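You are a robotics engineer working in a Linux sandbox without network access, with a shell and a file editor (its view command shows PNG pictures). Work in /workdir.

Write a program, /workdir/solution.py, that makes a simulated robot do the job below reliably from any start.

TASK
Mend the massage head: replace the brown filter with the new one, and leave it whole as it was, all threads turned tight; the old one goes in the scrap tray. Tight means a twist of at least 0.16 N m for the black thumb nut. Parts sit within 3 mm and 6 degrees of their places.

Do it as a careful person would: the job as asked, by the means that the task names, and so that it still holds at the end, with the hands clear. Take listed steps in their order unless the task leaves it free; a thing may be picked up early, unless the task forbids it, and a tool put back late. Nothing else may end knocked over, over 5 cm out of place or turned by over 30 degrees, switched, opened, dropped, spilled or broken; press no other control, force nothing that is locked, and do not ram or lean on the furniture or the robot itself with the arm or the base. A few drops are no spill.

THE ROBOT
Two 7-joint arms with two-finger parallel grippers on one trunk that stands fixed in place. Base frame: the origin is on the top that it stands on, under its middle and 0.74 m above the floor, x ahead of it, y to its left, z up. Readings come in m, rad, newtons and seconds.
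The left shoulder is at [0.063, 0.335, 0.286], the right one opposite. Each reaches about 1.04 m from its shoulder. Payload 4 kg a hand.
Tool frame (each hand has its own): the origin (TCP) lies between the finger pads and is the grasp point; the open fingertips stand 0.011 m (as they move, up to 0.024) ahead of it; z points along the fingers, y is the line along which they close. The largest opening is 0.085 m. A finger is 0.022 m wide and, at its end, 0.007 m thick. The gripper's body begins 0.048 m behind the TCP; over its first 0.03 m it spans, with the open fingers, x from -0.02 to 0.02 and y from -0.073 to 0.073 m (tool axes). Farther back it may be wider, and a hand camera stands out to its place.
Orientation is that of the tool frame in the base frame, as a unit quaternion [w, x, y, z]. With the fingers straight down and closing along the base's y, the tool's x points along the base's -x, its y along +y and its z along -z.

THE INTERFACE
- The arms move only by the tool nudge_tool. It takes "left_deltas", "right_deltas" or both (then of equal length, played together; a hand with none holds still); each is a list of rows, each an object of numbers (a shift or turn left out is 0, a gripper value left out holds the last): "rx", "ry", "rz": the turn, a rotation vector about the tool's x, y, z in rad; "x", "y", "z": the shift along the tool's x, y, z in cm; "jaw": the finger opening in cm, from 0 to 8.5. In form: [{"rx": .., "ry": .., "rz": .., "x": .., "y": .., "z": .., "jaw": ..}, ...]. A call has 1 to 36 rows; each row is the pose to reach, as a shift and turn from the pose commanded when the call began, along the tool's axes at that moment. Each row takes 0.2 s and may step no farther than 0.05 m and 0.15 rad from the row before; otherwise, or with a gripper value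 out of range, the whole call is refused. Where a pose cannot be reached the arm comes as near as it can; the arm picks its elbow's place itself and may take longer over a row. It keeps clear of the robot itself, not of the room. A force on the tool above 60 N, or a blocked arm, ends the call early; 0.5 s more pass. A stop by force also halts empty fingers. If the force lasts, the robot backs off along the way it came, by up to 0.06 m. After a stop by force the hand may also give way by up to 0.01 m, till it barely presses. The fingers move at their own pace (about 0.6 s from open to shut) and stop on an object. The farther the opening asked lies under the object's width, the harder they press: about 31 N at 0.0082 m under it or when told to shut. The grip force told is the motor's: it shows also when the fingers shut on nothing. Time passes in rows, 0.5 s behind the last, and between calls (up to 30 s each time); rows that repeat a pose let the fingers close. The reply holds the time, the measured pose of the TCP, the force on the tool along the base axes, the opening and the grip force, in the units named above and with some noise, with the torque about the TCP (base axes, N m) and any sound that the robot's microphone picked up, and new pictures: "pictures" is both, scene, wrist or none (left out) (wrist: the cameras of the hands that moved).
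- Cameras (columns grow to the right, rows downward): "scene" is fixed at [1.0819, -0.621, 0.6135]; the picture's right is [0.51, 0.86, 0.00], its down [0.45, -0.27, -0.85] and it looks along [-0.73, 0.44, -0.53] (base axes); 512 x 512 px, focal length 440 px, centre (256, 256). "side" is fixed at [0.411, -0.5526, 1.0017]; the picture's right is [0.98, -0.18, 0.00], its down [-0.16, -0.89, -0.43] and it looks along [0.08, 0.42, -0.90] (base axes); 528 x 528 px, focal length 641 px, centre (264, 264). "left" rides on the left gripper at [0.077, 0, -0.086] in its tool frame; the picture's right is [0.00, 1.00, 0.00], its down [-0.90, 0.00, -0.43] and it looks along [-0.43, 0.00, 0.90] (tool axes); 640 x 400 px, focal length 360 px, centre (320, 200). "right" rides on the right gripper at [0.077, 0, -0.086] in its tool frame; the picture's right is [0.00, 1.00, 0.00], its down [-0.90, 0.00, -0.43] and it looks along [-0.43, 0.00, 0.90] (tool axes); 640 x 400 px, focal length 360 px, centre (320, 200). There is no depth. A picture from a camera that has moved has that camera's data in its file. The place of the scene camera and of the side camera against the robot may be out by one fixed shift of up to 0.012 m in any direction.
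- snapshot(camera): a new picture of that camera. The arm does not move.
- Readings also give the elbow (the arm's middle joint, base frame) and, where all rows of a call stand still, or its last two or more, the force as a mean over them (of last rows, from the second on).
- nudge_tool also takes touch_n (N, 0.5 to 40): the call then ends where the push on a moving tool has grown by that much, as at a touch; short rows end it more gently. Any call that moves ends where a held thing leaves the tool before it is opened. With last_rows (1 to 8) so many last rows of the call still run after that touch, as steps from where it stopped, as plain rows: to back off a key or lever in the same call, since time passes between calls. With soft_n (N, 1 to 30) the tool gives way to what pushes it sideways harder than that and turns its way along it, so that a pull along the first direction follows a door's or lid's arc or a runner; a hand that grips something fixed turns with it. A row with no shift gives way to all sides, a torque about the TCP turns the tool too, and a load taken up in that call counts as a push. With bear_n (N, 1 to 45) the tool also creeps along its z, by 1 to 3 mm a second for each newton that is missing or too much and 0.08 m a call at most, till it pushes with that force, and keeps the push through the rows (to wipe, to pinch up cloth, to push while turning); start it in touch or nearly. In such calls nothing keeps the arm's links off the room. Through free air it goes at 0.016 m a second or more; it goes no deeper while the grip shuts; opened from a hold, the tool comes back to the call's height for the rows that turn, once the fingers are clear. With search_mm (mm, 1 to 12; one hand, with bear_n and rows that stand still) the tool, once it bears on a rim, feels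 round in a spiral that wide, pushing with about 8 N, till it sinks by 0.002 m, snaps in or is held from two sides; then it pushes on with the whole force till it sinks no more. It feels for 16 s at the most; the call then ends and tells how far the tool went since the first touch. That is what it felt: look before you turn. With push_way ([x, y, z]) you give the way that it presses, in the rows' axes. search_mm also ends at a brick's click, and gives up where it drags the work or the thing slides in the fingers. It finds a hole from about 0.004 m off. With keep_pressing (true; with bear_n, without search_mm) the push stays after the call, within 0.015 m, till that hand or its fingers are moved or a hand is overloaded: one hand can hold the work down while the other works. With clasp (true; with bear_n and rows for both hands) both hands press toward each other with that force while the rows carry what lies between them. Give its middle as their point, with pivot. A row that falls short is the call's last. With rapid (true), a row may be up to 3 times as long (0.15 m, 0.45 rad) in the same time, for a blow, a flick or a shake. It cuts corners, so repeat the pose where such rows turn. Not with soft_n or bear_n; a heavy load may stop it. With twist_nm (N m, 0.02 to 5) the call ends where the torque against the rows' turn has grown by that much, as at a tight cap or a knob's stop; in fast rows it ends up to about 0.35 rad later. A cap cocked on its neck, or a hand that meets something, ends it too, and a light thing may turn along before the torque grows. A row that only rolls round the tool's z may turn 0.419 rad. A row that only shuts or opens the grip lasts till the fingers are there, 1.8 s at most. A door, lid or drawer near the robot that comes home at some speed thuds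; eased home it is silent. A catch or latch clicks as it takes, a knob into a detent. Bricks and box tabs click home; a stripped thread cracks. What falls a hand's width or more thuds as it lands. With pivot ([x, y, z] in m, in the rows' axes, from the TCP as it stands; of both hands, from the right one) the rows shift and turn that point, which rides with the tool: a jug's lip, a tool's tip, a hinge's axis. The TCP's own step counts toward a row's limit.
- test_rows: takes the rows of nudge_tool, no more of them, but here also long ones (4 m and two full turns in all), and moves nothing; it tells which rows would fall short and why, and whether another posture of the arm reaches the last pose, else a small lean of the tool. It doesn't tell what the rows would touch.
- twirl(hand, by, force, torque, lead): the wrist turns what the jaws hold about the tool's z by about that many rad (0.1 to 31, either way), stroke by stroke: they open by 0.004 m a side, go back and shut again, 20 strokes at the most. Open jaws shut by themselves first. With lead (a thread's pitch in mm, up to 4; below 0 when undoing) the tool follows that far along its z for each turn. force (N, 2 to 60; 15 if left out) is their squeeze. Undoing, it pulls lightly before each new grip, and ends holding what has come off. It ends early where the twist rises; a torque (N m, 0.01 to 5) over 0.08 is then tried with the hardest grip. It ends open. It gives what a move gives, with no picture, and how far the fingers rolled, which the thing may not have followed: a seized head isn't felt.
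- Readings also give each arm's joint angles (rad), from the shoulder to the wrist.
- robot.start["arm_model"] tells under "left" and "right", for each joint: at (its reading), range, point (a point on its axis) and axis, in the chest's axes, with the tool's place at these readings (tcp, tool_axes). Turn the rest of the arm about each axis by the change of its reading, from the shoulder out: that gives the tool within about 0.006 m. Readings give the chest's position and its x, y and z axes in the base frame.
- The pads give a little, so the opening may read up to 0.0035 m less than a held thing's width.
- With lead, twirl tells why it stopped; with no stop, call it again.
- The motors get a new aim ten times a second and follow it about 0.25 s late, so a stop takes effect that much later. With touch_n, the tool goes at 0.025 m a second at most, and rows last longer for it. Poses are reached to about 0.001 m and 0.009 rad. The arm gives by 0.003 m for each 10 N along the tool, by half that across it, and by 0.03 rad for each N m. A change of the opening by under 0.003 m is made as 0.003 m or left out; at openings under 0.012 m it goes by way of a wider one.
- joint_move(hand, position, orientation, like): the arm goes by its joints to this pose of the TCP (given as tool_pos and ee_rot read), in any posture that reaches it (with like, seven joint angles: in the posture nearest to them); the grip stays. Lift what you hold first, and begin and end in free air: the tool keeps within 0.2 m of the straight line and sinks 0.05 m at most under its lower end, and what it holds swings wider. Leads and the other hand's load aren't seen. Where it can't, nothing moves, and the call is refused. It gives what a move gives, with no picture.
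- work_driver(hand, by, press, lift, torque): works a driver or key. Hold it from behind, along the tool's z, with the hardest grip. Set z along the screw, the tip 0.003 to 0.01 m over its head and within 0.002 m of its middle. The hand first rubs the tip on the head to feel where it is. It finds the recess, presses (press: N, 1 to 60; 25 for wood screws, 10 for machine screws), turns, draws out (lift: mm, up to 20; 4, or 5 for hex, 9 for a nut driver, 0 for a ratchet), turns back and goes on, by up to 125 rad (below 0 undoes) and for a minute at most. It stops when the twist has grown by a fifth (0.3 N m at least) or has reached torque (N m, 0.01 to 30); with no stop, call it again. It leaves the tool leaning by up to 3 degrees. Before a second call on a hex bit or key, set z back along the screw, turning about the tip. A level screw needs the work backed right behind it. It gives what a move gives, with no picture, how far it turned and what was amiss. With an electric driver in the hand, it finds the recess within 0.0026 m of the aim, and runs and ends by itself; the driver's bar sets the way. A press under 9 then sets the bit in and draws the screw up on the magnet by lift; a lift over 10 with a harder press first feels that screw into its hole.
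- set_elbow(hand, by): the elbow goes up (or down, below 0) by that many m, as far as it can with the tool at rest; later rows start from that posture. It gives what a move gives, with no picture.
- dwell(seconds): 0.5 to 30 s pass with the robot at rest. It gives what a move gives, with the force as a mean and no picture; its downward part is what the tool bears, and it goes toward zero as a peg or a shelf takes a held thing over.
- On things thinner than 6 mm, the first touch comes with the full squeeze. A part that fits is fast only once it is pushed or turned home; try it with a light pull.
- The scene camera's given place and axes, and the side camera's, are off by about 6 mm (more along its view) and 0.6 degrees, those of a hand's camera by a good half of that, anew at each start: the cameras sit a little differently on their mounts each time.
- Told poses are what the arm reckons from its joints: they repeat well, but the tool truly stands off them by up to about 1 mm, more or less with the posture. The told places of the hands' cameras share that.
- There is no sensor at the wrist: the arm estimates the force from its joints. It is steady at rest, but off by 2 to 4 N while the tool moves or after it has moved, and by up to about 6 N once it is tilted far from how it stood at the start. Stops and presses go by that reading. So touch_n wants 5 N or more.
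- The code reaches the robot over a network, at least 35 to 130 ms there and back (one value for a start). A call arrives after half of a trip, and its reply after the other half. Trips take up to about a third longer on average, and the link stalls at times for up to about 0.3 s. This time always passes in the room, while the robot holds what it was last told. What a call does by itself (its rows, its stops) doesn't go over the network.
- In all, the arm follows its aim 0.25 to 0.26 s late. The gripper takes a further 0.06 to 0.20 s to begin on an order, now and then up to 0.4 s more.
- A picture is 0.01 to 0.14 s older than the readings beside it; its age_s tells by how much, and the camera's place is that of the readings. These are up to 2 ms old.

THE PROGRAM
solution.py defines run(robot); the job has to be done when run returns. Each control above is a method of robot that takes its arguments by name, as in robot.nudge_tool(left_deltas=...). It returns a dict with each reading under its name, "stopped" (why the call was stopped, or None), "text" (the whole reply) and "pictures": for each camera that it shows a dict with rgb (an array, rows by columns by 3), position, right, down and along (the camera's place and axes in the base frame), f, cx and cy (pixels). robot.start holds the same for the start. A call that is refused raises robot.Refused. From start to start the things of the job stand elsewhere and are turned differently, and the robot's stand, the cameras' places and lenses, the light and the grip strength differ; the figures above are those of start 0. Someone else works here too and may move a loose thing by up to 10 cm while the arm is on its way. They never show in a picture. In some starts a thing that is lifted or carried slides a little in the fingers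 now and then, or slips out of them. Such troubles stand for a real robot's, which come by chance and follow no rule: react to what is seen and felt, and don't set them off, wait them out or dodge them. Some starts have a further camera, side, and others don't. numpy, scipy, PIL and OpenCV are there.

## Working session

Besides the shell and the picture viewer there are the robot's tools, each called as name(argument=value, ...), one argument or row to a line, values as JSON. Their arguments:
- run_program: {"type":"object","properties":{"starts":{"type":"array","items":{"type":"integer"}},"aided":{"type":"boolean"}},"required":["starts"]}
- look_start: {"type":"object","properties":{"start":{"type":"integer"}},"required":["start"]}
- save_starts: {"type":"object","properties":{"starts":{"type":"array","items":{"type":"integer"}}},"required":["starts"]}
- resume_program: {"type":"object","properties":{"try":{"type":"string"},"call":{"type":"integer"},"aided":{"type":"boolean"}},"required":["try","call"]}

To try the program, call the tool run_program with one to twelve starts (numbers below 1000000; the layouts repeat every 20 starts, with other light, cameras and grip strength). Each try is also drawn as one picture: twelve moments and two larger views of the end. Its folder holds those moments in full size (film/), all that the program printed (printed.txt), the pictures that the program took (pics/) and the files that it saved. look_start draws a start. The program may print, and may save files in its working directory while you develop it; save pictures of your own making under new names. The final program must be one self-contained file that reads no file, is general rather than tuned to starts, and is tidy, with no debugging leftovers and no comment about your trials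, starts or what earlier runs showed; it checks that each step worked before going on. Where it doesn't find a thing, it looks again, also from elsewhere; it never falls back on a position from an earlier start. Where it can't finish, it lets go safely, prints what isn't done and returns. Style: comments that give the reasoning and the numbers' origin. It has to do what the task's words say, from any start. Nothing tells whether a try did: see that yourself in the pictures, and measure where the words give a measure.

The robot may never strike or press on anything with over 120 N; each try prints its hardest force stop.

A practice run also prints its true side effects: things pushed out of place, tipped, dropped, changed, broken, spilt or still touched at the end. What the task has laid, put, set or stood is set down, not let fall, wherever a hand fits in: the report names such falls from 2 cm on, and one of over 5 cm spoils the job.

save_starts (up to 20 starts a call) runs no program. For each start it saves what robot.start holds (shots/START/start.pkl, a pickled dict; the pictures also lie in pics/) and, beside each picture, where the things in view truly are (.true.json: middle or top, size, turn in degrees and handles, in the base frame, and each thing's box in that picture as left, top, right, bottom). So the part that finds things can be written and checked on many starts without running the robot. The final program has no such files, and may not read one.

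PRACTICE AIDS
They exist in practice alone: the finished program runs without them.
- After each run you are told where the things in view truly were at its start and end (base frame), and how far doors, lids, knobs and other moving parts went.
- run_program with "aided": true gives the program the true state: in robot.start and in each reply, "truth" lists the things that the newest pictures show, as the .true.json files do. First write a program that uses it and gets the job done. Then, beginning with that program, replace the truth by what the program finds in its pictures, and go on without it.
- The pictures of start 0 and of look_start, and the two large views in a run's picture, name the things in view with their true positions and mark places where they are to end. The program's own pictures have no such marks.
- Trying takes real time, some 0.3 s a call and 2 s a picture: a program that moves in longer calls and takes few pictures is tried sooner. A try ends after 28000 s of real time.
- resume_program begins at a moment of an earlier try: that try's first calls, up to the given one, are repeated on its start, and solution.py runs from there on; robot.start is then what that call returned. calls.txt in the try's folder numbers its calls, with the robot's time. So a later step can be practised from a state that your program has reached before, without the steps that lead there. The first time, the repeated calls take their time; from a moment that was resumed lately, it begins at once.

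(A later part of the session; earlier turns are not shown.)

```bash
cd /workdir && cat src/30_vision.py
```

```text
# ---------------------------------------------------------------------------------------------
# Pictures, and fitting the shapes to their edges.

TIP = 23.5 * MM             # the fingertips ahead of the TCP at openings up to 4 cm
FAINT = 0.02                # gradient of the faintest edge that counts, ten times the grain's
RAY = np.r_[0.7, 1.5, np.arange(2.5, 110, 2.5)] * MM    # steps thinner than the thinnest wall

PLAIN, GROUND, BLUE, BROWN, GREEN, BLACK = range(6)


class View:
    """A picture with its camera's pose; `mount` corrects the pose that the robot tells."""

    def __init__(self, picture, mount=np.eye(4)):
        self.rgb = np.asarray(picture['rgb'], np.float32)
        self.f = picture['f']
        self.centre = np.array([picture['cx'], picture['cy']]) - 0.5
        self.told = pose(*picture['position'])
        axes = np.transpose([picture[name] for name in ('right', 'down', 'along')])
        self.told[:3, :3] = Rotation.from_matrix(axes).as_matrix()
        self.camera = self.told @ mount
        self.clear = np.pad(np.ones(np.subtract(self.rgb.shape[:2], 8), np.float32), 4)
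        # The square root gives edges on the black nuts as much weight as those on bright metal.
        self.tone = cv2.GaussianBlur(np.sqrt(self.rgb / 255), (0, 0), 0.7)
        gy, gx = np.gradient(self.tone, axis=(0, 1))
        xx, yy, xy = (gx * gx).sum(2), (gy * gy).sum(2), (gx * gy).sum(2)
        # Cosine and sine of twice the gradient's direction, fading out where there is no edge.
        self.grain = np.dstack([xx - yy, 2 * xy]) / (xx + yy + FAINT ** 2)[..., None]
        # Log(red / blue) is -0.3 on the board, 0.15 on grey and green and 0.65 on the wood, and
        # the rollers' surplus of green is 0.2; the limits lie midway, beyond any colour cast.
        red, green, blue = np.moveaxis(2 * np.log(self.tone + 0.01), 2, 0)
        cold, warm = red - blue < -0.08, red - blue > 0.45
        plain = ~cold & ~warm
        self.colours = np.float32(np.dstack(
            [plain, ~plain, cold, warm, plain & (green - (red + blue) / 2 > 0.11),
             plain * np.clip(2 * (np.median(green) - green), 0, 1)]))

    def mask_fingers(self, tool, opening):
        """Blanks out each finger: its pad, and the links that spread to the gripper's body."""
        tool = tool @ pose(z=-0.0125 * (opening / 0.085) ** 3)     # open fingers draw back
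        inner = opening / 2 / MM
        pad = [(11.5, inner + y, z) for y in (-0.5, 9) for z in (24, -15)]
        link = [(7.5, inner + 13, 13), (7.5, inner + 4, 13), (14, inner + 3, -25),
                (14, inner + 19, -15), (14, inner + 19, -25)]
        lever = [(20, inner + 3, -16), (20, inner + 18, -16), (20, 6, -60), (20, 22, -60)]
        outer = [(15, inner + 19, -19), (15, inner + 32, -19), (15, 73, -50), (15, 22, -60)]
        for side in (1, -1):
            for corners in (pad, link, lever, outer):
                points = np.array([(s * x, side * y, z) for x, y, z in corners for s in (1, -1)])
                outline = self.project(carried(tool, points * MM)).astype(np.int32)
                cv2.fillConvexPoly(self.clear, cv2.convexHull(outline), 0)

    def project(self, points, camera=None):
        local = carried(inv(self.camera if camera is None else camera), points)
        return self.centre + self.f * local[..., :2] / np.maximum(local[..., 2:], 0.01)

    def edges(self, bodies, others):
        """The points on the bodies' edges that this view can see, and their normals in it."""
        eye = self.camera[:3, 3]
        found = [(T, *shape.edges(carried(inv(T), eye))) for shape, T in bodies]
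        points = np.concatenate([carried(T, p) for T, p, _ in found])
        tangents = np.concatenate([t @ T[:3, :3].T for T, _, t in found])
        toward = (eye - points) / norm(eye - points, axis=1, keepdims=True)
        # An edge that points at the eye shrinks to a dot and has no direction.
        seen = (sample(self.clear, self.project(points)) > 0.99) & (
            np.abs((toward * tangents).sum(1)) < 0.94)
        for shape, T in [*bodies, *others]:
            rays = points[seen, None] + toward[seen, None] * RAY[:, None]
            seen[seen] = ~shape.hides(carried(inv(T), rays))
        points, tangents = points[seen], tangents[seen]
        du, dv = (self.project(points + 0.1 * MM * tangents) - self.project(points)).T
        return points, np.c_[-dv, du] / np.hypot(du, dv)[:, None]

    def alignment(self, pixels, normals):
        """From 1 where the picture has a clear edge with that normal to -1 where one crosses."""
        nx, ny = normals.T
        return (sample(self.grain, pixels) * np.c_[nx * nx - ny * ny, 2 * nx * ny]).sum(-1)

    @cached_property
    def gaps(self):
        """For eight directions, how far each pixel is from an edge that runs that way."""
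        edge = cv2.Canny(np.uint8(255 * self.tone), 30, 50, L2gradient=True) * self.clear > 0
        way = np.arctan2(self.grain[..., 1], self.grain[..., 0]) / 2 + PI / 2
        return np.array([cv2.distanceTransform(
            np.uint8(~edge | (np.abs(wrap(way - k * PI / 8, PI)) > PI / 9)), cv2.DIST_L2, 3)
            for k in range(8)])

    def match(self, pixels, normals, reach):
        """How far along each normal the likeliest edge lies (px); NaN where there is none."""
        steps = np.arange(-reach - 1, reach + 1.1, 0.5)
        line = pixels[:, None] + normals[:, None] * steps[:, None]
        aside = normals[:, None, ::-1] * [1, -1]
        profile = np.mean([sample(self.tone, line + k * aside) for k in (-1.5, 0, 1.5)], 0)
        slope = norm(profile[:, 2:] - profile[:, :-2], axis=2)
        before, here, after = slope[:, :-2], slope[:, 1:-1], slope[:, 2:]
        peak = (here > before) & (here >= after) & (here > FAINT)
        where = steps[2:-2] + 0.25 * (after - before) / np.maximum(2 * here - before - after, 1e-6)
        best = np.argmax(peak * np.sqrt(here) * np.exp(-(steps[2:-2] / reach) ** 2), 1)
        return np.where(peak.any(1), where[np.arange(len(best)), best], np.nan)


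def sample(image, pixels):
    grid = pixels.astype(np.float32).reshape(len(pixels), -1, 2)
    values = cv2.remap(image, grid, None, cv2.INTER_LINEAR)
    return values.reshape(pixels.shape[:-1] + image.shape[2:])


def plan(views, middle, reach, cell):
    """The colours that any view shows on a level square round `middle`; rows run along its x."""
    ticks = cell * np.arange(-round(reach / cell), round(reach / cell) + 1)
    points = carried(middle, np.stack(np.meshgrid(ticks, ticks, [0], indexing='ij'), -1)[:, :, 0])
    return points, np.max([sample(view.colours * view.clear[..., None], view.project(points))
                           for view in views], 0)


def lookalikes(views, pattern, middle, reach):
    """Up to four level poses round `middle` that match a colour pattern, best first.

    The pattern lists rectangles (colour, length, width in mm), each inside the one before. The
    worst filled of them gives the score, which is halved if the first colour goes on outside.
    """
    first, length, width = pattern[0]
    cell = max(2.5, length / 50)
    points, colours = plan(views, middle, reach, cell * MM)
    layers = [(first, length + 8 * cell, width + 8 * cell), *pattern]
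    half = int(np.hypot(length, width) / 2 / cell) + 6
    x, y = np.mgrid[-half:half + 1, -half:half + 1] * cell
    yaws, scores, found = np.arange(0, PI, PI / 36), [], []
    for cos, sin in zip(np.cos(yaws), np.sin(yaws)):
        areas = [(np.abs(cos * x + sin * y) < a / 2) & (np.abs(cos * y - sin * x) < b / 2)
                 for _, a, b in layers]
        rings = [area & ~hole for area, hole in zip(areas, areas[1:] + [np.False_])]
        outside, *filled = [cv2.filter2D(colours[..., layer[0]], -1, ring / ring.sum())
                            for layer, ring in zip(layers, rings)]
        scores.append(np.min(filled, 0) * (1 - outside / 2))
    scores = np.array(scores)
    while scores.max() > 0.25 and len(found) < 4:
        k, i, j = np.unravel_index(scores.argmax(), scores.shape)
        found.append(pose(*points[i, j], yaws[k] + yaw_of(middle)))
        scores[:, norm(points - points[i, j], axis=2) < 0.7 * width * MM] = 0
    return found


def moved(motion, bodies):
    return [(shape, motion @ T) for shape, T in bodies]


def motion_of(p):
    return pose(*p[:3]) @ turn(*p[3:])


def sweep(view, bodies, others, about, spans):
    """Tries a grid of motions and returns the one that lays the most edges along the picture's.

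    `spans` bounds three shifts and three turns along the axes of the pose `about`. The grid is
    so fine that an edge moves about 2 px from one try to the next.
    """
    step = 2 * norm(view.camera[:3, 3] - about[:3, 3]) / view.f
    lever = max(norm(T[:3, 3] - about[:3, 3]) + 0.7 * norm(shape.high) for shape, T in bodies)
    ticks = [size * np.arange(-round(span / size), round(span / size) + 1)
             for span, size in zip(spans, [step] * 3 + [1.5 * step / lever] * 3)]
    shifts, turns = (np.stack(np.meshgrid(*t), -1).reshape(-1, 3) for t in (ticks[:3], ticks[3:]))
    shifts = shifts @ about[:3, :3].T
    best, best_score = np.eye(4), 0
    for angles in turns:
        motion = about @ turn(*angles) @ inv(about)
        points, normals = view.edges(moved(motion, bodies), others)
        if len(points) < 10:
            continue
        thin = slice(None, None, len(points) // 300 + 1)
        points, normals = points[thin], normals[thin]
        scores = view.alignment(view.project(points + shifts[:, None]), normals).mean(1)
        if scores.max() > best_score:
            best, best_score = pose(*shifts[scores.argmax()]) @ motion, scores.max()
    return best


def refine(views, bodies, others, about, spans, mount_spans=np.zeros(6)):
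    """Draws the bodies' edges onto the nearest ones in the views by least squares.

    Returns the bodies' motion, the share of their edges that then lie on one in
    the pictures, and a correction of the camera's mount if `mount_spans` sets that free.
    """
    scale = np.r_[spans, mount_spans]
    free = np.flatnonzero(scale)

    def unpack(x):
        p = np.zeros(12)
        p[free] = x * scale[free]
        return about @ motion_of(p[:6]) @ inv(about), motion_of(p[6:])

    def pixels(x):
        motion, mount = unpack(x)
        return [view.project(carried(motion, points), view.camera @ mount)
                for view, points, _ in seen]

    def across(x):
        return np.concatenate([(at * normals).sum(1) for at, (*_, normals) in zip(pixels(x), seen)])

    def misses(x, reach):
        return np.concatenate([view.match(at, normals, reach)
                               for at, (view, _, normals) in zip(pixels(x), seen)])

    seen = [(view, *view.edges(bodies, others)) for view in views]
    seen = [entry for entry in seen if len(entry[1]) >= 10]
    if not seen:
        return np.eye(4), 0., np.eye(4)
    x = np.zeros(len(free))
    for reach in (5, 3, 2, 2):
        goal = across(x) + misses(x, reach)
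        found = np.isfinite(goal)
        J = np.transpose([(across(x + 1e-3 * e) - across(x))[found] for e in np.eye(len(x))]) / 1e-3
        for _ in range(4):
            error = (goal - across(x))[found]
            # Neighbouring points err together, so all of them count as 50 that are good to
            # 0.3 px, against the spans as standard deviations. Far misses count ever less.
            weighted = J.T * 50 / len(goal) / 0.3 ** 2 / (1 + (4 * error / reach) ** 2)
            x += np.linalg.solve(weighted @ J + np.eye(len(x)), weighted @ error - x)
    # Edges are rounded and parts have play, by up to 1 mm: more than a pixel from close by.
    slack = max(1, MM * views[0].f / norm(views[0].camera[:3, 3] - about[:3, 3]))
    aligned = np.concatenate([view.alignment(at, normals)
                              for at, (view, _, normals) in zip(pixels(x), seen)])
    motion, mount = unpack(x)
    return motion, np.mean((np.abs(misses(x, 3)) < slack) & (aligned > 0.3)), mount


def hunt(views, shape, paints, middle, reach, taken):
    """Likely poses of a shape that may lie any way up and on anything, but not at `taken` places.

    Random poses round `middle` climb toward a better likeness in ever smaller steps, while the
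    worse ones drop out. `paints` gives the colour of each of the shape's solids that has one.
    """
    rng = np.random.default_rng(len(views))
    # Its outline as seen from 300 sides, so that no ray needs to be followed later on.
    sides = Rotation.random(300, rng).apply([0, 0, 1])
    outlines = []
    for side in sides:
        points, tangents = shape.edges(shape.middle + 0.2 * side)
        seen = np.flatnonzero(~shape.hides(points[:, None] + side * RAY[:, None]))
        seen = seen[np.linspace(0, len(seen) - 1, 48).astype(int)]
        outlines.append(np.r_[points[seen], points[seen] + MM * tangents[seen]])
    cloud = rng.uniform(shape.low, shape.high, (2000, 3))
    dabs = [(point, paints[k]) for k in paints
            for point in cloud[shape.solids[k].holds(cloud) & shape.holds(cloud)][:12]]
    points, colours = map(np.array, zip(*dabs))
    outlines = np.float32([np.r_[outline, points] for outline in outlines] - shape.middle)

    def likeness(places, turns, blur):
        total = -sum(norm(places - place, axis=1) < 0.02 for place in taken)
        for view in views:
            axes = view.camera[:3, :3].T @ turns
            local = carried(inv(view.camera), places)[:, None]
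            points = outlines[np.argmin((local @ axes)[:, 0] @ sides.T, 1)]
            points = points @ np.float32(axes.swapaxes(1, 2)) + np.float32(local)
            u, v = (view.centre[k] + view.f * points[..., k] / points[..., 2] for k in (0, 1))
            way = np.arctan2(v[:, 48:96] - v[:, :48], u[:, 48:96] - u[:, :48])
            v, u = (np.clip(w + 0.5, 0, size - 1).astype(int)
                    for w, size in zip((v, u), view.clear.shape))
            gap = view.gaps[np.rint(way / PI * 8).astype(int) % 8, v[:, :48], u[:, :48]]
            near = 1 / (1 + (gap * local[..., 2] / view.f / blur) ** 2)
            # Where the view is blocked, nothing speaks for or against.
            clear = view.clear[v, u] > 0
            total = total + np.where(clear[:, :48], near, 0.3).mean(1) + 0.5 * np.where(
                clear[:, 96:], view.colours[v[:, 96:], u[:, 96:], colours], 0.5).mean(1)
        return total

    count = 30000
    places = np.c_[rng.normal(middle[:2, 3], reach / 2, (count, 2)), rng.uniform(0, 0.1, count)]
    tilts = rng.normal(size=(count, 3)) * [1, 1, 0] * rng.choice([0.1, 0.4, 2], (count, 1))
    turns = (Rotation.from_rotvec(tilts)
             * Rotation.from_rotvec(rng.uniform(0, 2 * PI, (count, 1)) * [0, 0, 1])).as_matrix()
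    lever = norm(shape.high - shape.middle)
    for count, step in ((2000, 8 * MM), (700, 5 * MM), (300, 3 * MM), (150, 2 * MM), (80, MM)):
        scores = likeness(places, turns, step)
        best = np.argsort(-scores)[:count]
        places, turns, scores = places[best], turns[best], scores[best]
        for _ in range(30):
            shifts, angles = rng.normal(0, step / 2, (2, count, 3))
            tried = places + shifts, Rotation.from_rotvec(2 * angles / lever).as_matrix() @ turns
            new = likeness(*tried, step)
            up = new > scores
            places[up], turns[up], scores[up] = tried[0][up], tried[1][up], new[up]
    for k in np.argsort(-scores):
        T = pose(*places[k])
        T[:3, :3] = turns[k]
        yield T @ pose(*-shape.middle)
```

```bash
cd /workdir && cat src/40_parts.py src/50_arm.py
```

```text
# ---------------------------------------------------------------------------------------------
# The things on the bench: how they look, where they sit and how they are gripped.

KNOB = 26 * MM              # a thumb nut across its flats
LEANS = np.radians([0, 10, -10, 20, -20, 30, -30, 45, -45])


@dataclass(eq=False)
class Part:
    name: str
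    shape: Shape
    pattern: list               # its colours from above, see `lookalikes`
    face: float                 # the height of that pattern over its origin
    turns: tuple = (1, 1, 1)    # its axes about which a turn can be seen
    holds: list = ()            # (pose of the fingertips on it, its width there), best first
    seat: np.ndarray = None     # its place in the housing
    entry: float = 0.           # how far above that place it starts to be guided
    ride: float = 0.            # the height of its origin over what it lies on
    pose: np.ndarray = None
    spot: np.ndarray = None     # the place kept free for laying it aside
    seated: bool = False
    sure: bool = False          # whether `pose` is good to a few mm, or only where to search

    @property
    def body(self):
        return self.shape, self.pose

    @property
    def twins(self):
        """The turns about its upright axis that leave it as it is."""
        return [pose(yaw=yaw) for yaw in np.arange(0, 2 * PI, PI if self.turns[2] else PI / 6)]

    def spans(self, shift, yaw, rise=0., tilt=0.):
        return np.r_[shift, shift, rise, np.multiply(self.turns, (tilt, tilt, yaw))]

    def grips(self):
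        """Yields (drawback, tool pose on the part, width), also with the hand leaning."""
        for (place, width), twin, lean in product(self.holds, self.twins, LEANS):
            tips = raised(place @ twin, 11 * MM * abs(np.sin(lean)))    # their corner dips
            yield (10 * abs(lean) + 4 * (width != self.holds[0][1]),
                   tips @ DOWN @ turn(y=lean) @ pose(z=-TIP), width)


def hold(height, width, y=0., yaw=0.):
    return pose(0, y * MM, height * MM, yaw), width * MM


def make_nut(x):
    # The fingertips stay 6 mm over the frame, so the pads cover the whole knob.
    return Part('thumb nut', NUT, [(PLAIN, 24, 24)], 14 * MM, (1, 1, 0), [hold(6, KNOB / MM)],
                pose(x * MM, 0, 57 * MM), 7 * MM, seated=True)


def make_frame():
    return Part('frame', FRAME, [(PLAIN, 164, 90), (GROUND, 116, 70)], 5 * MM, (1, 1, 1),
                [hold(6, 8, y) for y in (41, -41)], pose(z=52 * MM), 18 * MM, seated=True)


def make_roller(x):
    # The fingertips pass the widest line by 8 mm and stay 6 mm over what the roller lies on.
    return Part('roller', ROLLER, [(GREEN, 28, 68)], 0, (1, 0, 1), [hold(-8, 28, yaw=PI / 2)],
                pose(x * MM, 0, 46.5 * MM), 10 * MM, 14 * MM, seated=True)


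def make_filter(name, colour, seated):
    # By its tab, 3 mm over the pleats: across it, or end to end where the arm needs that.
    return Part(name, FILTER, [(colour, 72, 44), (BLUE, 11, 26)], 12 * MM, (1, 1, 1),
                [hold(11, 12, yaw=PI / 2), hold(11, 28)], pose(z=8 * MM), 7 * MM, seated=seated)


# ---------------------------------------------------------------------------------------------
# One arm.

class Setback(Exception):
    """A step went wrong in a way that may be mended by doing it again."""


class Stuck(Exception):
    """The job cannot go on."""


class Arm:
    def __init__(self, robot, hand):
        self.robot, self.hand, self.reply = robot, hand, robot.start
        models, chest = robot.start['arm_model'], np.array(robot.start['chest position'])
        model = models[hand]
        self.zero, self.axes = np.array(model['at']), np.array(model['axis'])
        self.points = model['point'] + chest
        self.home = pose(*(model['tcp'] + chest))
        self.home[:3, :3] = np.transpose(model['tool_axes'])
        self.shoulder = pose(*self.points[0, :2], self.points[1, 2])
        # The robot's upright parts on the table: the feet of both arms, and the pole between.
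        self.posts = np.array([m['point'][0] + chest for m in models.values()] + [chest])[:, :2]
        self.aim = self.tool            # rows count from the pose last commanded, so keep it

    def read(self, name):
        return np.array(self.reply[f'{self.hand}_{name}'])

    @property
    def tool(self):
        T = pose(*self.read('tool_pos'))
        T[:3, :3] = Rotation.from_quat(np.roll(self.read('ee_rot'), -1)).as_matrix()
        return T

    def bearing(self, T):
        return np.arctan2(*(T - self.shoulder)[1::-1, 3])

    def wrist(self, T):
        """How far the last joint is from the middle of its range, with the tool at T."""
        return wrap(yaw_of(T) - self.bearing(T))

    def reaches(self, T, margin=0.):
        """Whether T is in reach and clear of the robot's own posts.

        By the arm's model the wrist lies 0.31 m behind the TCP, the elbow's range lets it come
        0.245 to 0.73 m from the shoulder, and the last joint turns 3.05 rad either way.
        """
        # Wrist, TCP, camera and both knuckles, each with the room it needs from a post's axis.
        hand = carried(T, np.array([(0, 0, -0.31), (0, 0, 0), (0.06, 0, -0.09),
                                    (0, 0.04, -0.05), (0, -0.04, -0.05)]))
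        room = norm(hand[:, :2] - self.posts[:, None], axis=2) - [0.14, 0.09, 0.11, 0.11, 0.11]
        return (0.255 + margin < norm(hand[0] - self.shoulder[:3, 3]) < 0.725 - margin
                and T[2, 2] < 0 and abs(self.wrist(T)) < 2.7 and room.min() > margin)

    def posture(self, T):
        """Joint angles near T with the elbow straight up, which leaves the wrist the most room."""
        sense = self.axes[0, 2]
        angles = np.array([sense * self.bearing(T), 0.5, 0, 1.6, 0, 1.0, sense * self.wrist(T)])
        for _ in range(30):
            link, columns = np.eye(4), []
            for point, axis, angle in zip(self.points, self.axes, angles - self.zero):
                columns.append((carried(link, point), link[:3, :3] @ axis))
                link = link @ pose(*point) @ turn(*axis * angle) @ pose(*-point)
            now = link @ self.home
            J = np.array([[*np.cross(a, now[:3, 3] - p), *0.3 * a] for p, a in columns]).T
            J[:, 2] = 0
            miss = np.r_[T[:3, 3] - now[:3, 3], 0.3 * rotvec_of(T @ inv(now))]
            step = J.T @ np.linalg.solve(J @ J.T + 1e-4 * np.eye(6), miss)
            angles += step / max(1, np.abs(step).max() / 0.4)
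        return angles

    def rise(self, bearing, wrist):
        """Draws in above all that stands on the table, then swings round to that bearing."""
        def perch(bearing, wrist):
            return at_height(self.shoulder, 0.42) @ pose(yaw=bearing) @ pose(0.4, yaw=wrist) @ DOWN

        self.play(self.path([perch(self.bearing(self.aim), self.wrist(self.aim))], 0.04))
        T = perch(bearing, wrist)
        self.reply = self.robot.joint_move(
            hand=self.hand, position=T[:3, 3].tolist(), like=self.posture(T).tolist(),
            orientation=np.roll(Rotation.from_matrix(T[:3, :3]).as_quat(), 1).tolist())
        self.aim = self.tool if self.reply['stopped'] else T

    def play(self, poses, openings=None, **options):
        """One call through the poses, with openings by row; returns why it stopped, if it did."""
        rows = []
        for i, T in enumerate(poses):
            step = inv(self.aim) @ T
            values = np.r_[100 * step[:3, 3], rotvec_of(step)].tolist()
            rows.append(dict(zip(('x', 'y', 'z', 'rx', 'ry', 'rz'), values)))
            if openings and i in openings:
                rows[i]['jaw'] = 100 * float(openings[i])
        self.reply = self.robot.nudge_tool(**{f'{self.hand}_deltas': rows}, **options)
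        miss = inv(poses[-1]) @ self.tool
        stopped = self.reply['stopped']
        if 'bear_n' in options and not stopped:
            # The press leaves the commanded pose deeper than the tool, by some 0.4 mm a newton.
            end = self.tool if 'search_mm' in options else poses[-1]
            self.aim = at_height(end, self.tool[2, 3] - 0.4 * MM * options['bear_n'])
        elif stopped or norm(miss[:3, 3]) > 5 * MM or norm(rotvec_of(miss)) > 0.05:
            self.aim, stopped = self.tool, stopped or 'the arm fell short'
        else:
            self.aim = poses[-1]
        return stopped

    def path(self, goals, step):
        """Rows along straight lines; the wrist turns through its middle, never past its ends."""
        poses = [self.aim]
        for goal in goals:
            start = poses[-1]
            spin = self.wrist(goal) + self.bearing(goal) - self.wrist(start) - self.bearing(start)
            lean = rotvec_of(inv(start) @ pose(yaw=-spin) @ goal)
            shift = goal[:3, 3] - start[:3, 3]
            count = int(max(norm(shift) / step, (abs(spin) + norm(lean)) / 0.14)) + 1
            for share in np.arange(1, count + 1) / count:
                poses.append(pose(yaw=share * spin) @ start @ turn(*share * lean))
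                poses[-1][:3, 3] = start[:3, 3] + share * shift
        return poses[1:]

    def move(self, *goals, opening=None, step=0.04):
        """Moves through free air; meeting anything there is a setback."""
        poses = self.path(goals, step)
        for first in range(0, len(poses), 36):
            stopped = self.play(poses[first:first + 36], opening and {0: opening})
            if stopped:
                raise Setback(stopped)

    def feel(self, goal):
        """Creeps toward the goal; tells whether it touched something on the way."""
        return self.play(self.path([goal], 4 * MM), touch_n=6)

    def jaws(self, opening):
        self.play([self.aim], {0: opening})

    def rolled(self, goal, step, rise=0.):
        """Rows to a goal that differs by a turn about the fingers, over which the tool rises."""
        angle = self.wrist(self.aim) - self.wrist(goal)
        count = int(abs(angle) / step) + 1
        # The first row takes up any other offset, as only a plain roll may turn this fast.
        return [raised(goal, -left * rise) @ pose(yaw=-left * angle)
                for left in np.linspace(1, 0, count + 1)]
```

```bash
cd /workdir && cat src/60_bench.py
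```

```text
# ---------------------------------------------------------------------------------------------
# What is where, kept up to date with the working hand's camera.

BOARD_TOP = 8 * MM
TRAVEL = 0.135              # TCP height at which a held part passes 1 cm over the whole head
SURE, CERTAIN = 0.55, 0.78  # shares of matching edges: the least for a true pose, the most for a false
CAMERA = pose(0.077, 0, -0.086)     # in the tool frame, from the robot's description
REST = {'left': 0.2, 'right': -1.0}     # bearings at which an idle arm is out of the other's way


class Bench:
    def __init__(self, robot):
        self.robot = robot
        self.arm = None
        self.mount = np.eye(4)
        # The part in the hand, the tool's pose on it, and its width between the pads.
        self.held = self.grip = self.width = None
        self.slid = False               # whether that part may have shifted in the fingers
        self.overview = []
        self.board = Part('board', BOARD, [(BLUE, 520, 220)], BOARD_TOP)
        self.housing = Part('massage head', HOUSING, [(PLAIN, 164, 90)], 45 * MM)
        self.tray = Part('scrap tray', TRAY, [(PLAIN, 106, 82)], 20 * MM)
        self.nuts = [make_nut(x) for x in (-70, 70)]
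        self.frame = make_frame()
        self.rollers = [make_roller(x) for x in (-24, 24)]
        self.old = make_filter('brown filter', BROWN, True)
        self.new = make_filter('new filter', PLAIN, False)
        self.parts = [self.board, self.housing, self.tray, *self.nuts, self.frame, *self.rollers,
                      self.old, self.new]
        for part in self.parts:
            part.pose, part.sure = part.seat if part.seated else np.eye(4), part.seated

    def group(self, part):
        """The part and what moves with it."""
        return [part] + [p for p in self.parts if p.seated and part is self.housing]

    def bodies(self, part, T):
        return moved(T @ inv(part.pose), [p.body for p in self.group(part)])

    def others(self, part):
        return [p.body for p in self.parts if p not in self.group(part)
                and p.sure and (self.housing.sure or not p.seated)]

    def note(self, part, T):
        for member, (_, place) in zip(self.group(part), self.bodies(part, T)):
            member.pose = place
        part.sure = True

    def resting(self, part, T):
        """T made level and brought down onto the board or the table."""
        over_board = (np.abs((inv(self.board.pose) @ T)[:2, 3]) < BOARD.high[:2]).all()
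        return pose(*T[:2, 3], BOARD_TOP * over_board + part.ride, yaw_of(T))

    def possible(self, part, T):
        """Whether the part can be at T: not where its like is, nor inside another thing."""
        low, high = part.shape.low, part.shape.high
        foot = carried(T, np.array(list(product(*np.linspace(low, high, 9).T[:2], [low[2] + MM]))))
        return all(shape.holds(carried(inv(place), foot)).mean() < 0.15
                   and (shape is not part.shape or apart(T, place) > 0.015)
                   for shape, place in self.others(part) if shape is not BOARD)

    # Looking.

    def picture(self):
        arm = self.arm
        view = View(self.robot.snapshot(camera=arm.hand)['pictures'][arm.hand], self.mount)
        view.mask_fingers(arm.tool, arm.read('grip_width'))
        if self.held:
            self.held.pose = arm.tool @ inv(self.grip)
        return view

    def fly(self, T, opening=None):
        """Goes up, across and down to T; with a part so slowly that it would land upright."""
        arm = self.arm
        arm.move(at_height(arm.aim, max(arm.aim[2, 3], TRAVEL)), at_height(T, max(T[2, 3], TRAVEL)),
                 T, opening=opening, step=0.02 if self.held else 0.04)

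    def viewpoint(self, target, height, heading):
        """The tool pose from which the camera, aslant by 25 degrees, has the target mid-picture."""
        T = pose(*target[:3, 3], heading) @ pose(0.42 * height, 0, height) @ DOWN @ inv(CAMERA)
        return at_height(T, max(T[2, 3], TRAVEL))

    def look_at(self, target, height, earlier=()):
        """A picture from as near that viewpoint as the arm gets, and away from earlier views."""
        arm, options = self.arm, []
        for wrist in np.linspace(-2.4, 2.4, 13):
            ideal = self.viewpoint(target, height, arm.bearing(target) + wrist)
            for x, y in product(np.linspace(-0.24, 0.24, 13), repeat=2):
                T = ideal @ pose(x, y)
                effort = abs(arm.wrist(T) - arm.wrist(arm.aim)) + 0.5 * abs(arm.wrist(T))
                repeats = sum(apart(T @ CAMERA, view.camera) < 0.1 for view in earlier)
                options.append((np.hypot(x, y) + 0.015 * effort + repeats, T))
        options.sort(key=lambda option: option[0])
        T = next((T for _, T in options if arm.reaches(T, 0.015)), None)
        if T is None:
            raise Setback('there is no view of that place within reach')
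        self.fly(T, None if self.held else 0.085)
        return self.picture()

    def fit(self, view, part, T, spans, fine_spans=0, about=None):
        """The part's best pose within the spans of T, and the share of edges that confirm it."""
        about = T if about is None else about
        others = self.others(part)
        rough = sweep(view, self.bodies(part, T), others, about, spans)
        fine, share, _ = refine([view], self.bodies(part, rough @ T), others, rough @ about,
                                np.add(spans, fine_spans))
        return fine @ rough @ T, share

    def confirm(self, view, part, shift=8 * MM, yaw=0.06):
        """Corrects the pose of a part that should be about where it was."""
        T, share = self.fit(view, part, part.pose, part.spans(shift, yaw))
        # Edges still match after a slide along them, so a fair match must have no better rival.
        for spans in ((0.05, MM), (MM, 0.05)) if SURE < share < CERTAIN else ():
            rival, more = self.fit(view, part, T, (*spans, 0, 0, 0, 0), part.spans(MM, 0.03))
            if more > share + 0.05 and apart(rival, T) > 4 * MM and self.possible(part, rival):
                share = 0
        part.sure = share > SURE
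        if not part.sure:
            raise Setback(f'the {part.name} is not where it was expected')
        self.note(part, T)

    def detect(self, views, part, middle, reach):
        """Searches wide views by colour, then tells the part from its lookalikes by its edges."""
        level = pose(*middle[:2, 3], BOARD_TOP + part.ride + part.face)
        best = 0.8 * SURE               # a hint is enough, as a close look follows
        for view in views:
            for T in lookalikes([view], part.pattern, level, reach):
                if best < CERTAIN and self.in_sight(view, part, self.resting(part, T)):
                    T, share = self.fit(view, part, self.resting(part, T), part.spans(0.016, 0.15),
                                        part.spans(0, 0, 5 * MM))
                    flat = self.resting(part, T)
                    if (share > best and abs(flat[2, 3] - T[2, 3]) < 0.015
                            and self.in_sight(view, part, flat) and self.possible(part, flat)):
                        self.note(part, flat)
                        best = share
        return part.sure

    def in_sight(self, view, part, T):
        """Whether enough of the part would show to judge by; a free one shows 40 to 80 %."""
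        points, _ = view.edges([(part.shape, T)], self.others(part))
        return len(points) > 0.3 * len(part.shape.creases)

    def examine(self, part):
        """Finds a part's height and tilt too, from two close views."""
        views = []
        for _ in range(2):
            views.append(self.look_at(raised(part.pose, part.face), 0.19, views))
        level = [self.fit(view, part, part.pose, part.spans(0.012, 0.1))[0] for view in views]
        # Each view fixes a ray to the part; it lies where the two rays pass closest.
        eyes = [view.camera[:3, 3] for view in views]
        rays = [T[:3, 3] - eye for T, eye in zip(level, eyes)]
        along = np.linalg.lstsq(np.c_[rays[0], -rays[1]], eyes[1] - eyes[0], rcond=None)[0][0]
        middle = pose(*(along - 1) * rays[0]) @ level[0]
        fits = []
        for x, y in product(*[(0, -0.2, 0.2)[:1 + 2 * shows] for shows in part.turns[:2]]):
            T = middle @ turn(x, y)
            motion, share, _ = refine(views, self.bodies(part, T), self.others(part), T,
                                      part.spans(5 * MM, 0.1, 5 * MM, 0.2))
            fits.append((motion @ T, share))
        T, share = max(fits, key=lambda fit: fit[1])
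        flat = self.resting(part, T)
        if abs(T[2, 3] - flat[2, 3]) < 2.5 * MM and T[2, 2] > np.cos(0.06):
            T = flat
        self.note(part, T)
        part.sure = share > SURE
        return part.sure

    def find(self, part):
        """Makes sure of a part's pose, searching from more and more places if need be."""
        views, last = [], part.pose
        for height, reach in ((0.3, 0.16), (0.3, 0.25), (0.4, 0.4), (0.4, 0.5)):
            if not part.sure:
                views.append(self.look_at(at_height(last, 0), height, views))
                if self.detect(views[-1:], part, last, reach):
                    self.examine(part)
        if not part.sure:
            self.note(part, last)
            part.sure = False
            if not (self.detect(self.scan(), part, self.board.pose, 0.45) and self.examine(part)):
                raise Stuck(f'the {part.name} cannot be found')

    # Getting to know the bench.

    def scan(self):
        """Three overlapping pictures along the board."""
        self.overview = [self.look_at(self.board.pose @ pose(x), 0.35) for x in (0, 0.18, -0.18)]
        return self.overview

    def survey(self):
        """Finds the board, gives the work to the arm that suits it and finds the things on it."""
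        arms = [Arm(self.robot, hand) for hand in REST]
        cameras = self.robot.start['pictures']
        views = [View(picture) for picture in cameras.values()]
        for bearings in (None, (0.2, -1.0), (-0.6, -0.4), (0.4, 0.4)):
            if bearings:                # not in sight yet: clear the view and look round
                for arm, bearing in zip(arms, bearings):
                    arm.rise(bearing, 0.)
                views = [View(self.robot.snapshot(camera=name)['pictures'][name])
                         for name in cameras]
            found = lookalikes(views, self.board.pattern, pose(0.4, 0, BOARD_TOP), 0.75)
            if found:
                break
        else:
            raise Stuck('the board cannot be found')
        self.board.pose = at_height(found[0], 0)
        # An upright hand works from 0.25 to 0.7 m from its shoulder; the middle suits it best.
        self.arm, idle = sorted(arms, key=lambda arm: abs(apart(arm.shoulder, found[0]) - 0.45))
        idle.rise(REST[idle.hand], np.clip(idle.wrist(idle.aim), -2.4, 2.4))
        self.arm.rise(self.arm.bearing(found[0]), 0.)
        if not self.detect(self.scan(), self.housing, self.board.pose, 0.3):
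            self.overview.append(self.look_at(self.board.pose, 0.4, self.overview))
            if not self.detect(self.overview[-1:], self.housing, self.board.pose, 0.4):
                raise Stuck('the massage head cannot be found')
        self.calibrate()
        for view in self.overview:
            view.camera = view.told @ self.mount
        T = at_height(lookalikes(self.overview, self.board.pattern, found[0], 0.45)[0], 0)
        spans = self.board.spans(0.02, 0.06)
        for view in self.overview:
            T = self.fit(view, self.board, T, spans)[0]
        self.note(self.board, refine(self.overview, [(BOARD, T)], [], T, spans)[0] @ T)
        for part in (self.tray, self.new):
            if not self.detect(self.overview, part, self.board.pose, 0.4):
                self.find(part)
        self.new.sure = False           # it may lie aslant over the board's edge

    def calibrate(self):
        """Learns how the hand camera truly sits, from four views of the head all round it."""
        head, views, places = self.housing, [], []
        for wrist, aside in ((-PI / 2, 0), (0, 0.05), (0, -0.05), (PI / 2, 0)):
            heading = self.arm.bearing(head.pose) + wrist
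            self.fly(self.viewpoint(self.frame.pose, 0.17, heading) @ pose(y=aside))
            views.append(self.picture())
            places.append(self.fit(views[-1], head, head.pose, head.spans(0.014, 0.02, 5 * MM))[0])
        # A camera shifted by d on its mount shows the head shifted by -d along the camera's axes.
        A = np.vstack([np.c_[np.eye(3, 2), -view.camera[:3, :3]] for view in views])
        b = np.concatenate([raised(T, -BOARD_TOP)[:3, 3] for T in places])
        x, y, *shift = np.linalg.lstsq(A, b, rcond=None)[0]
        for view in views:
            view.camera = view.camera @ pose(*shift)
        T = pose(x, y, BOARD_TOP, yaw_of(places[0]))
        motion, share, rest = refine(views, self.bodies(head, T), [], T, head.spans(5 * MM, 0.05),
                                     [3 * MM] * 3 + [0.006] * 3)
        if share < SURE:
            raise Setback('the views of the massage head disagree')
        self.mount = self.mount @ pose(*shift) @ rest
        self.note(head, motion @ T)
```

```bash
cd /workdir && cat src/70_job.py
```

```text
# ---------------------------------------------------------------------------------------------
# The job.

GAP = 12 * MM               # by which the jaws open wider than a part; more would meet the walls
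PITCH = 1 * MM              # of the M6 studs
THREAD = 6 * MM             # how far a nut travels on its stud
STROKE = 5 * PI / 3         # ten of the nut's twelve flats, and inside the last joint's range
PRESS = 9                   # N on a nut; without it the loose housing turns along
SNUG = 0.1                  # N m: twice what a freely running nut reads at most
TIGHT = 0.22                # N m: what the task asks for, and the error of a reading on top


def hover(tool):
    """The pose at travel height from which the tool goes along its fingers to `tool`."""
    return tool @ pose(z=max(TRAVEL - tool[2, 3], 0.03) / tool[2, 2])


def tilt_of(tool):
    return np.arccos(min(1, -tool[2, 2]))


class Job(Bench):

    # Choosing grips and places.

    def trouble(self, part, tool, width, margin=0.):
        """What speaks against having the hand at `tool`: its lean, a clash, or being out of reach."""
        if tilt_of(tool) > 0.9 or not all(self.arm.reaches(T, margin) for T in (tool, hover(tool))):
            return np.inf
        # The hand's outline from a fingertip up, in mm: half its width, how far out, how far on.
        outline = [(11, 0, 23), (11, 7, 23), (7, 11, 10), (14, 19, -15), (12, 30, -20),
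                   (20, 48, -48)]
        points = carried(tool, MM * np.array(
            [(a * x, b * (y + (width + GAP) / 2 / MM), z)
             for x, y, z in outline for a in (-1, 0, 1) for b in (-1, 1)]))
        rays = points[:, None] - RAY[:, None] * tool[:3, 2]
        clash = any(shape.hides(carried(inv(T), rays)).any() for shape, T in self.others(part))
        return 10 * tilt_of(tool) + 30 * clash

    def best_turn(self, part, goal, grip, width, start):
        """Of the poses that equal `goal`, the best to bring the part to from the tool pose `start`."""
        wrist = self.arm.wrist
        return min(((self.trouble(part, goal @ twin @ grip, width) + 2 * bool(i and part.turns[2])
                     + 0.3 * abs(wrist(goal @ twin @ grip) - wrist(start)), twin)
                    for i, twin in enumerate(part.twins)), key=lambda option: option[0])

    def best_grip(self, part, goal):
        wrist, best = self.arm.wrist, (np.inf,)
        for cost, grip, width in part.grips():
            tool = part.pose @ grip
            cost += self.trouble(part, tool, width) + 0.3 * abs(wrist(tool))
            if cost < best[0]:
                cost += min(50, self.best_turn(part, goal, grip, width, tool)[0])
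            if cost < best[0]:
                best = cost, grip, width
        if best[0] == np.inf:
            raise Stuck(f'the {part.name} lies where the hand cannot grip it')
        return best[1:]

    def reserve(self, part):
        """Keeps a bare place near the head free for the part: on the board, else on the table."""
        cell, board = 4 * MM, self.board.pose
        points, colours = plan(self.overview, raised(board, BOARD_TOP), 0.45, cell)

        def outside(T, half):
            local = carried(inv(pose(*T[:3, 3], yaw_of(T))), points)
            return (np.abs(local[..., :2]) - half[:2]).max(-1)

        def filled(mask, half):
            return cv2.blur(np.float32(mask), tuple(2 * np.ceil(half[::-1] / cell).astype(int) + 1))

        edge = outside(board, BOARD.high)
        bare = colours[..., GROUND] > 0.5
        free = outside(self.housing.pose, np.array([0.011, 0.071])) > 0.012     # its spout
        for other in self.parts:
            gap = 0.02 if other.holds else 0.012    # a finger must fit in beside a loose part
            if not other.seated and other not in (part, self.board):
                free &= outside(other.pose, other.shape.high) > gap
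            if other.spot is not None:
                free &= outside(other.spot, other.shape.high) > gap
        options = []
        for quarter in (0, 1):
            half = np.roll(part.shape.high[:2], quarter)
            # A long part may jut out over the board's edge a little; from the table's edge,
            # which shows as the end of the wood's colour, every part keeps 5 cm away.
            on_board = filled(edge < 0, 0.6 * half + 0.01) > 0.999
            on_table = (filled(edge > 0, half + 0.018) > 0.999) & (
                filled(bare | (edge < 0.01), half + 0.05) > 0.97)
            usable = (on_board | on_table) & (filled(free, half) > 0.999) & (
                filled(bare, half + 0.01) > 0.93)
            costs = norm(points - self.housing.pose[:3, 3], axis=2) + 0.08 * on_table + 0.08 * quarter
            yaw = yaw_of(part.pose) + wrap(yaw_of(board) + quarter * PI / 2 - yaw_of(part.pose), PI)
            options += [(cost, *point, yaw) for cost, point in zip(costs[usable], points[usable])]
        upright = [(grip, width) for cost, grip, width in part.grips() if cost == 0]
        for _, *place in sorted(options):
            T = self.resting(part, pose(*place))
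            if np.mean([self.trouble(part, T @ grip, width, 0.01) < 1
                        for grip, width in upright]) >= 0.5:
                part.spot = T
                return
        raise Stuck(f'there is no free place for the {part.name}')

    # Picking up and setting down.

    def approach(self, tool):
        """Goes over `tool` and, away from the head, quickly down to 3 cm short of it."""
        near_head = apart(tool, self.housing.pose) < 0.12 + 0.08 * (self.held is self.frame)
        self.fly(hover(tool))
        if not near_head:
            self.arm.move(tool @ pose(z=-0.03))

    def settle(self, goal, enough):
        """Feels its way to the goal. A stop above `enough` may be noise, so it must repeat."""
        for _ in range(4):
            before = self.arm.tool[2, 3]
            self.arm.feel(goal)
            if self.arm.tool[2, 3] < enough or before - self.arm.tool[2, 3] < 1.5 * MM:
                break
        return self.arm.tool[2, 3] < enough

    def close_on(self, part, tool, width):
        self.approach(tool)
        if self.settle(tool, tool[2, 3] + 2.5 * MM):
            self.arm.jaws(0)
            if abs(self.arm.read('grip_width') - width) < 3.5 * MM:
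                return
        (self.housing if part.seated else part).sure = False
        self.let_go(width)
        raise Setback(f'the fingers missed the {part.name}')

    def let_go(self, width):
        self.arm.jaws(max(width, self.arm.read('grip_width') - GAP) + GAP)
        if self.held:
            self.note(self.held, self.arm.tool @ inv(self.grip))
        self.held = None
        self.arm.move(self.arm.aim @ pose(z=-0.01), hover(self.arm.aim), step=0.02)

    def lift(self, part, grip, width):
        """Raises the gripped part, slowly for the 2 cm in which it may still be guided."""
        arm, start, force = self.arm, self.arm.aim, self.arm.read('force')[2]
        # The pads have centred the part between them; along them it stays where it was.
        x, _, z = (inv(part.pose @ grip) @ arm.tool @ pose(z=TIP))[:3, 3]
        arm.move(raised(start, 6 * MM), step=3 * MM)
        # A part that drags the head along pulls with 8 N; a free one reads 3 N at most.
        if force - arm.read('force')[2] > 5.5:
            arm.move(start, step=3 * MM)
            raise Setback(f'the {part.name} does not come free')
        self.held, self.grip, self.width = part, grip @ pose(x, 0, z - TIP), width
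        part.seated = self.slid = False
        arm.move(raised(start, 0.02), step=5 * MM)
        arm.move(at_height(start, hover(start)[2, 3] - 0.01), hover(start), step=0.02)

    def take(self, part, goal):
        """Picks the part up so that it can be brought to the goal."""
        if self.held is part:
            return
        anchor = self.housing if part.seated else part
        self.find(anchor)
        grip, width = self.best_grip(part, goal)
        self.fly(hover(part.pose @ grip), width + GAP)
        self.confirm(self.picture(), anchor)
        self.close_on(part, part.pose @ grip, width)
        self.lift(part, grip, width)

    def carry(self, goal):
        """Brings the held part over the goal and sees there how it sits in the fingers.

        Returns that view and the part's turn against the goal.
        """
        part, arm = self.held, self.arm
        cost, twin = self.best_turn(part, goal, self.grip, self.width, arm.aim)
        if cost == np.inf:
            raise Stuck(f'the hand cannot bring the {part.name} to its place')
        self.fly(hover(goal @ twin @ self.grip))
        if arm.read('grip_width') < self.width - 4 * MM:
            raise Setback(f'the {part.name} slipped out')
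        view, pads = self.picture(), arm.tool @ pose(z=TIP - 6 * MM)
        play = (0, 0.5 * MM, 0, 0, 0, 0.005 * part.turns[2])    # what the pads themselves allow
        T, share = self.fit(view, part, part.pose, (MM, 0, 0, 0, 0, 0), play, pads)
        self.slid |= norm((T - part.pose)[:3, 3]) > 2 * MM or share <= SURE
        # It can slide and swing between the pads; so free a fit gains 0.1 even if it has not.
        other, more = self.fit(view, part, part.pose, (0.03, 0, 0.01, 0, 0.3, 0), play, pads)
        ends = part.shape.low, part.shape.high
        if more > max(SURE, share + 0.15) and norm(carried(other - T, ends)) > 3 * MM:
            T, share, self.slid = other, more, True
        if share > SURE:
            part.pose, self.grip = T, inv(T) @ arm.tool
        return view, twin

    def lower(self, goal, entry=0.):
        """Sets the held part down at the goal; tells whether it got all the way."""
        arm, trim, tool = self.arm, np.eye(4), goal @ self.grip
        self.approach(tool)
        # Friction in the joints leaves the tool up to 1 mm off, about all the play that the parts
        # have. So stop twice on the way down and correct for what is read there.
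        for height in (entry + 9 * MM, entry + 3 * MM) if entry else ():
            arm.feel(trim @ raised(tool, height))
            now = arm.tool @ inv(self.grip)
            trim = (pose(*goal[:2, 3], 0, yaw_of(goal)) @ inv(pose(*now[:2, 3], 0, yaw_of(now)))
                    @ trim)
        enough = tool[2, 3] + (2.5 if entry else 5) * MM
        if self.settle(trim @ raised(tool, -8 * MM), enough) or not entry:
            return arm.tool[2, 3] < enough
        arm.play([arm.aim] * 3, bear_n=PRESS, search_mm=4)
        return arm.tool[2, 3] < enough

    def park(self, part):
        """Lays the part aside."""
        if part.spot is None:
            self.reserve(part)
        self.take(part, part.spot)
        _, twin = self.carry(part.spot)
        if not self.lower(part.spot @ twin) and not self.slid:
            self.reserve(part)
            raise Setback(f'something lies where the {part.name} was to go')
        self.let_go(self.width)
        self.note(part, self.resting(part, part.pose))
        self.confirm(self.picture(), part)

    def scrap(self, part):
        """Lays the part in the middle of the tray."""
        floor = pose(z=4 * MM)
        self.find(self.tray)
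        self.take(part, self.tray.pose @ floor)
        view, twin = self.carry(self.tray.pose @ floor)
        self.confirm(view, self.tray)
        if not self.lower(self.tray.pose @ floor @ twin) and not self.slid:
            raise Setback(f'the {part.name} does not reach the floor of the tray')
        self.let_go(self.width)
        self.note(part, at_height(part.pose, (self.tray.pose @ floor)[2, 3]))
        self.check_place(part, self.tray, floor, 0.02)

    def seat(self, part):
        """Puts the part in its place in the housing; a nut sinks to where its thread begins."""
        seat = raised(part.seat, THREAD * (part in self.nuts))
        for last in (False, False, True):
            self.find(self.housing)
            self.take(part, self.housing.pose @ seat)
            upright = tilt_of(self.grip) < 0.1 and self.width == part.holds[0][1]
            if last or upright and not self.slid:
                view, twin = self.carry(self.housing.pose @ seat)
                if last or not self.slid:
                    break
            self.park(part)             # to grip it afresh, upright and in its middle
        self.confirm(view, self.housing)
        if not self.lower(self.housing.pose @ seat @ twin, part.entry):
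            self.slid = True
            raise Setback(f'the {part.name} does not go in')
        self.let_go(self.width)
        self.note(part, self.housing.pose @ seat @ twin)
        self.check_place(part, self.housing, seat, 3 * MM)
        part.seated = True

    def check_place(self, part, base, place, tolerance):
        """Sees that the part lies at its place on the base."""
        view = self.picture()
        self.confirm(view, base)
        self.confirm(view, part, 4 * MM)
        if apart(part.pose, base.pose @ place) > tolerance:
            raise Setback(f'the {part.name} lies askew')

    # The nuts.

    def on_nut(self, nut, wrist):
        """The tool's pose on a seated nut with the last joint at that angle."""
        return (pose(*nut.pose[:3, 3], self.arm.bearing(nut.pose) + wrist) @ nut.holds[0][0]
                @ DOWN @ pose(z=-TIP))

    def grip_nut(self, nut, wrist):
        self.find(self.housing)
        self.fly(hover(self.on_nut(nut, wrist)), KNOB + GAP)
        self.confirm(self.picture(), self.housing)
        self.close_on(nut, self.on_nut(nut, wrist), KNOB)

    def regrip_nut(self, nut, wrist, opening):
        """Opens, turns back to that angle of the wrist and shuts again."""
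        arm, goal = self.arm, self.on_nut(nut, wrist)
        poses = [arm.aim, *arm.rolled(goal, 0.25), goal]
        stopped = arm.play(poses, {0: KNOB + GAP, len(poses) - 1: opening})
        if stopped or abs(arm.read('grip_width') - KNOB) > 3.5 * MM:
            raise Setback(stopped or 'the fingers lost the thumb nut')

    def lift_of(self, nut):
        return nut.pose[2, 3] - (self.housing.pose @ nut.seat)[2, 3]

    def spin(self, nut, sense):
        """One quick stroke on a loose nut, up (1) or down (-1) along its thread."""
        # A light grip lets the pads slide, so that the stroke doesn't drag the housing about.
        self.regrip_nut(nut, -sense * STROKE / 2, KNOB - 4.5 * MM)
        rise = sense * PITCH * STROKE / (2 * PI)
        nut.pose = raised(nut.pose, rise)
        stopped = self.arm.play(self.arm.rolled(self.on_nut(nut, sense * STROKE / 2), 0.25, rise))
        if stopped:
            raise Setback(stopped)

    def wrench(self, angle, step, **options):
        """Turns the gripped nut slowly, clockwise above 0, and presses the housing down by it."""
        return self.arm.play(self.arm.rolled(self.arm.aim @ pose(yaw=angle), step),
                             bear_n=PRESS, **options)

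    def twist_let_go(self):
        """Opens the jaws and returns the twist that they held, in N m.

        The arm's torque reading is off after any move but steady at rest, so its change counts.
        """
        arm, held = self.arm, self.arm.read('moment')[2]
        arm.jaws(KNOB + GAP)
        twist = abs(held - arm.read('moment')[2])
        # Only in free air does it show how deep the press has left the commanded pose.
        arm.move(raised(arm.aim, 7 * MM))
        arm.aim = at_height(arm.aim, arm.tool[2, 3])
        return twist

    def unscrew(self, nut):
        """Turns the nut off its stud and lays it aside."""
        if nut.seated:
            self.grip_nut(nut, -STROKE / 2)
            self.wrench(-0.6, 0.08)     # its clamping ends within 0.3 rad
            if self.twist_let_go() > SNUG:
                raise Setback('the thumb nut has not come loose')
            self.spin(nut, 1)
            while self.lift_of(nut) < THREAD - PITCH / 2:
                self.spin(nut, 1)
            nut.pose = raised(self.housing.pose @ nut.seat, THREAD)
            self.regrip_nut(nut, -STROKE / 2, 0)
            self.arm.play(self.arm.rolled(self.on_nut(nut, 0), 0.25))
            self.lift(nut, inv(nut.pose) @ self.on_nut(nut, 0), KNOB)
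        self.park(nut)

    def tighten(self, nut):
        """Runs the nut down its thread and turns it until it holds the twist wanted."""
        self.grip_nut(nut, STROKE / 2)
        while self.lift_of(nut) > 1.7 * PITCH:      # no quick stroke may reach the frame
            self.spin(nut, -1)
        nut.pose, wrist, twists = self.housing.pose @ nut.seat, -PI, [0]
        while min(twists[-2:]) < TIGHT:             # twice in a row, so that it is no fluke
            if len(twists) > 24:
                raise Setback('the thumb nut does not get tight')
            wrist = wrist if wrist > (-1 if twists[-1] < SNUG else -2.4) else 1.7
            self.regrip_nut(nut, wrist, 0)
            # A stop by twist comes late and lets the arm relax, so it only finds the seat.
            # From there each 0.1 rad adds about 0.05 N m.
            if twists[-1] >= SNUG or self.wrench(wrist + 1.7, 0.1, twist_nm=0.24):
                self.wrench(0.1, 0.04)
            wrist = self.arm.wrist(self.arm.tool)
            # Fingers that have slid down onto the frame feel its friction as well.
            rubbing = self.arm.tool[2, 3] < self.on_nut(nut, 0)[2, 3] - 4 * MM
            twists.append(min(self.twist_let_go(), SNUG if rubbing else np.inf))
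        self.let_go(KNOB)
        # Seen aslant, a nut that stood 3 mm too high would seem 2 mm off its stud.
        self.check_place(nut, self.housing, nut.seat, 2 * MM)

    # The whole of it.

    def recover(self):
        """Gets the hand clear after a setback, and notes a part that it has lost."""
        arm = self.arm
        if self.held and arm.read('grip_width') < self.width - 4 * MM:
            self.held.pose, self.held.sure, self.held = arm.tool @ inv(self.grip), False, None
        if not self.held and arm.read('grasp_force') > 5:
            arm.jaws(arm.read('grip_width') + GAP)
        if arm.aim[2, 3] < TRAVEL - 5 * MM:
            arm.play(arm.path([at_height(arm.aim, TRAVEL)], 0.01))

    def attempt(self, step, part):
        for _ in range(6):
            try:
                return step(part)
            except (Setback, self.robot.Refused) as setback:
                reason = str(setback)
                print(f'Trying again: {reason}.')
                self.recover()
        raise Stuck(reason)

    def steps(self):
        return [*((self.unscrew, nut, 'unscrew a') for nut in self.nuts),
                (self.park, self.frame, 'take off the'),
                *((self.park, roller, 'take out a') for roller in self.rollers),
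                (self.scrap, self.old, 'scrap the'),
                (self.seat, self.new, 'put in the'),
                *((self.seat, roller, 'put back a') for roller in self.rollers),
                (self.seat, self.frame, 'put back the'),
                *((step, nut, words) for nut in self.nuts
                  for step, words in ((self.seat, 'put on a'), (self.tighten, 'tighten a')))]


def run(robot):
    job = Job(robot)
    steps = job.steps()
    try:
        job.survey()
        for part in (job.frame, *job.rollers, *job.nuts):   # the largest has the first choice
            job.reserve(part)
        while steps:
            job.attempt(*steps[0][:2])
            steps.pop(0)
        job.look_at(job.housing.pose, 0.35)
        print('Done: the new filter is in, both nuts are tight and the old filter is in the tray.')
    except (Stuck, Setback, robot.Refused) as reason:
        print(f'Stopped: {reason}. Not done:',
              ', '.join(f'{words} {part.name}' for _, part, words in steps))
```

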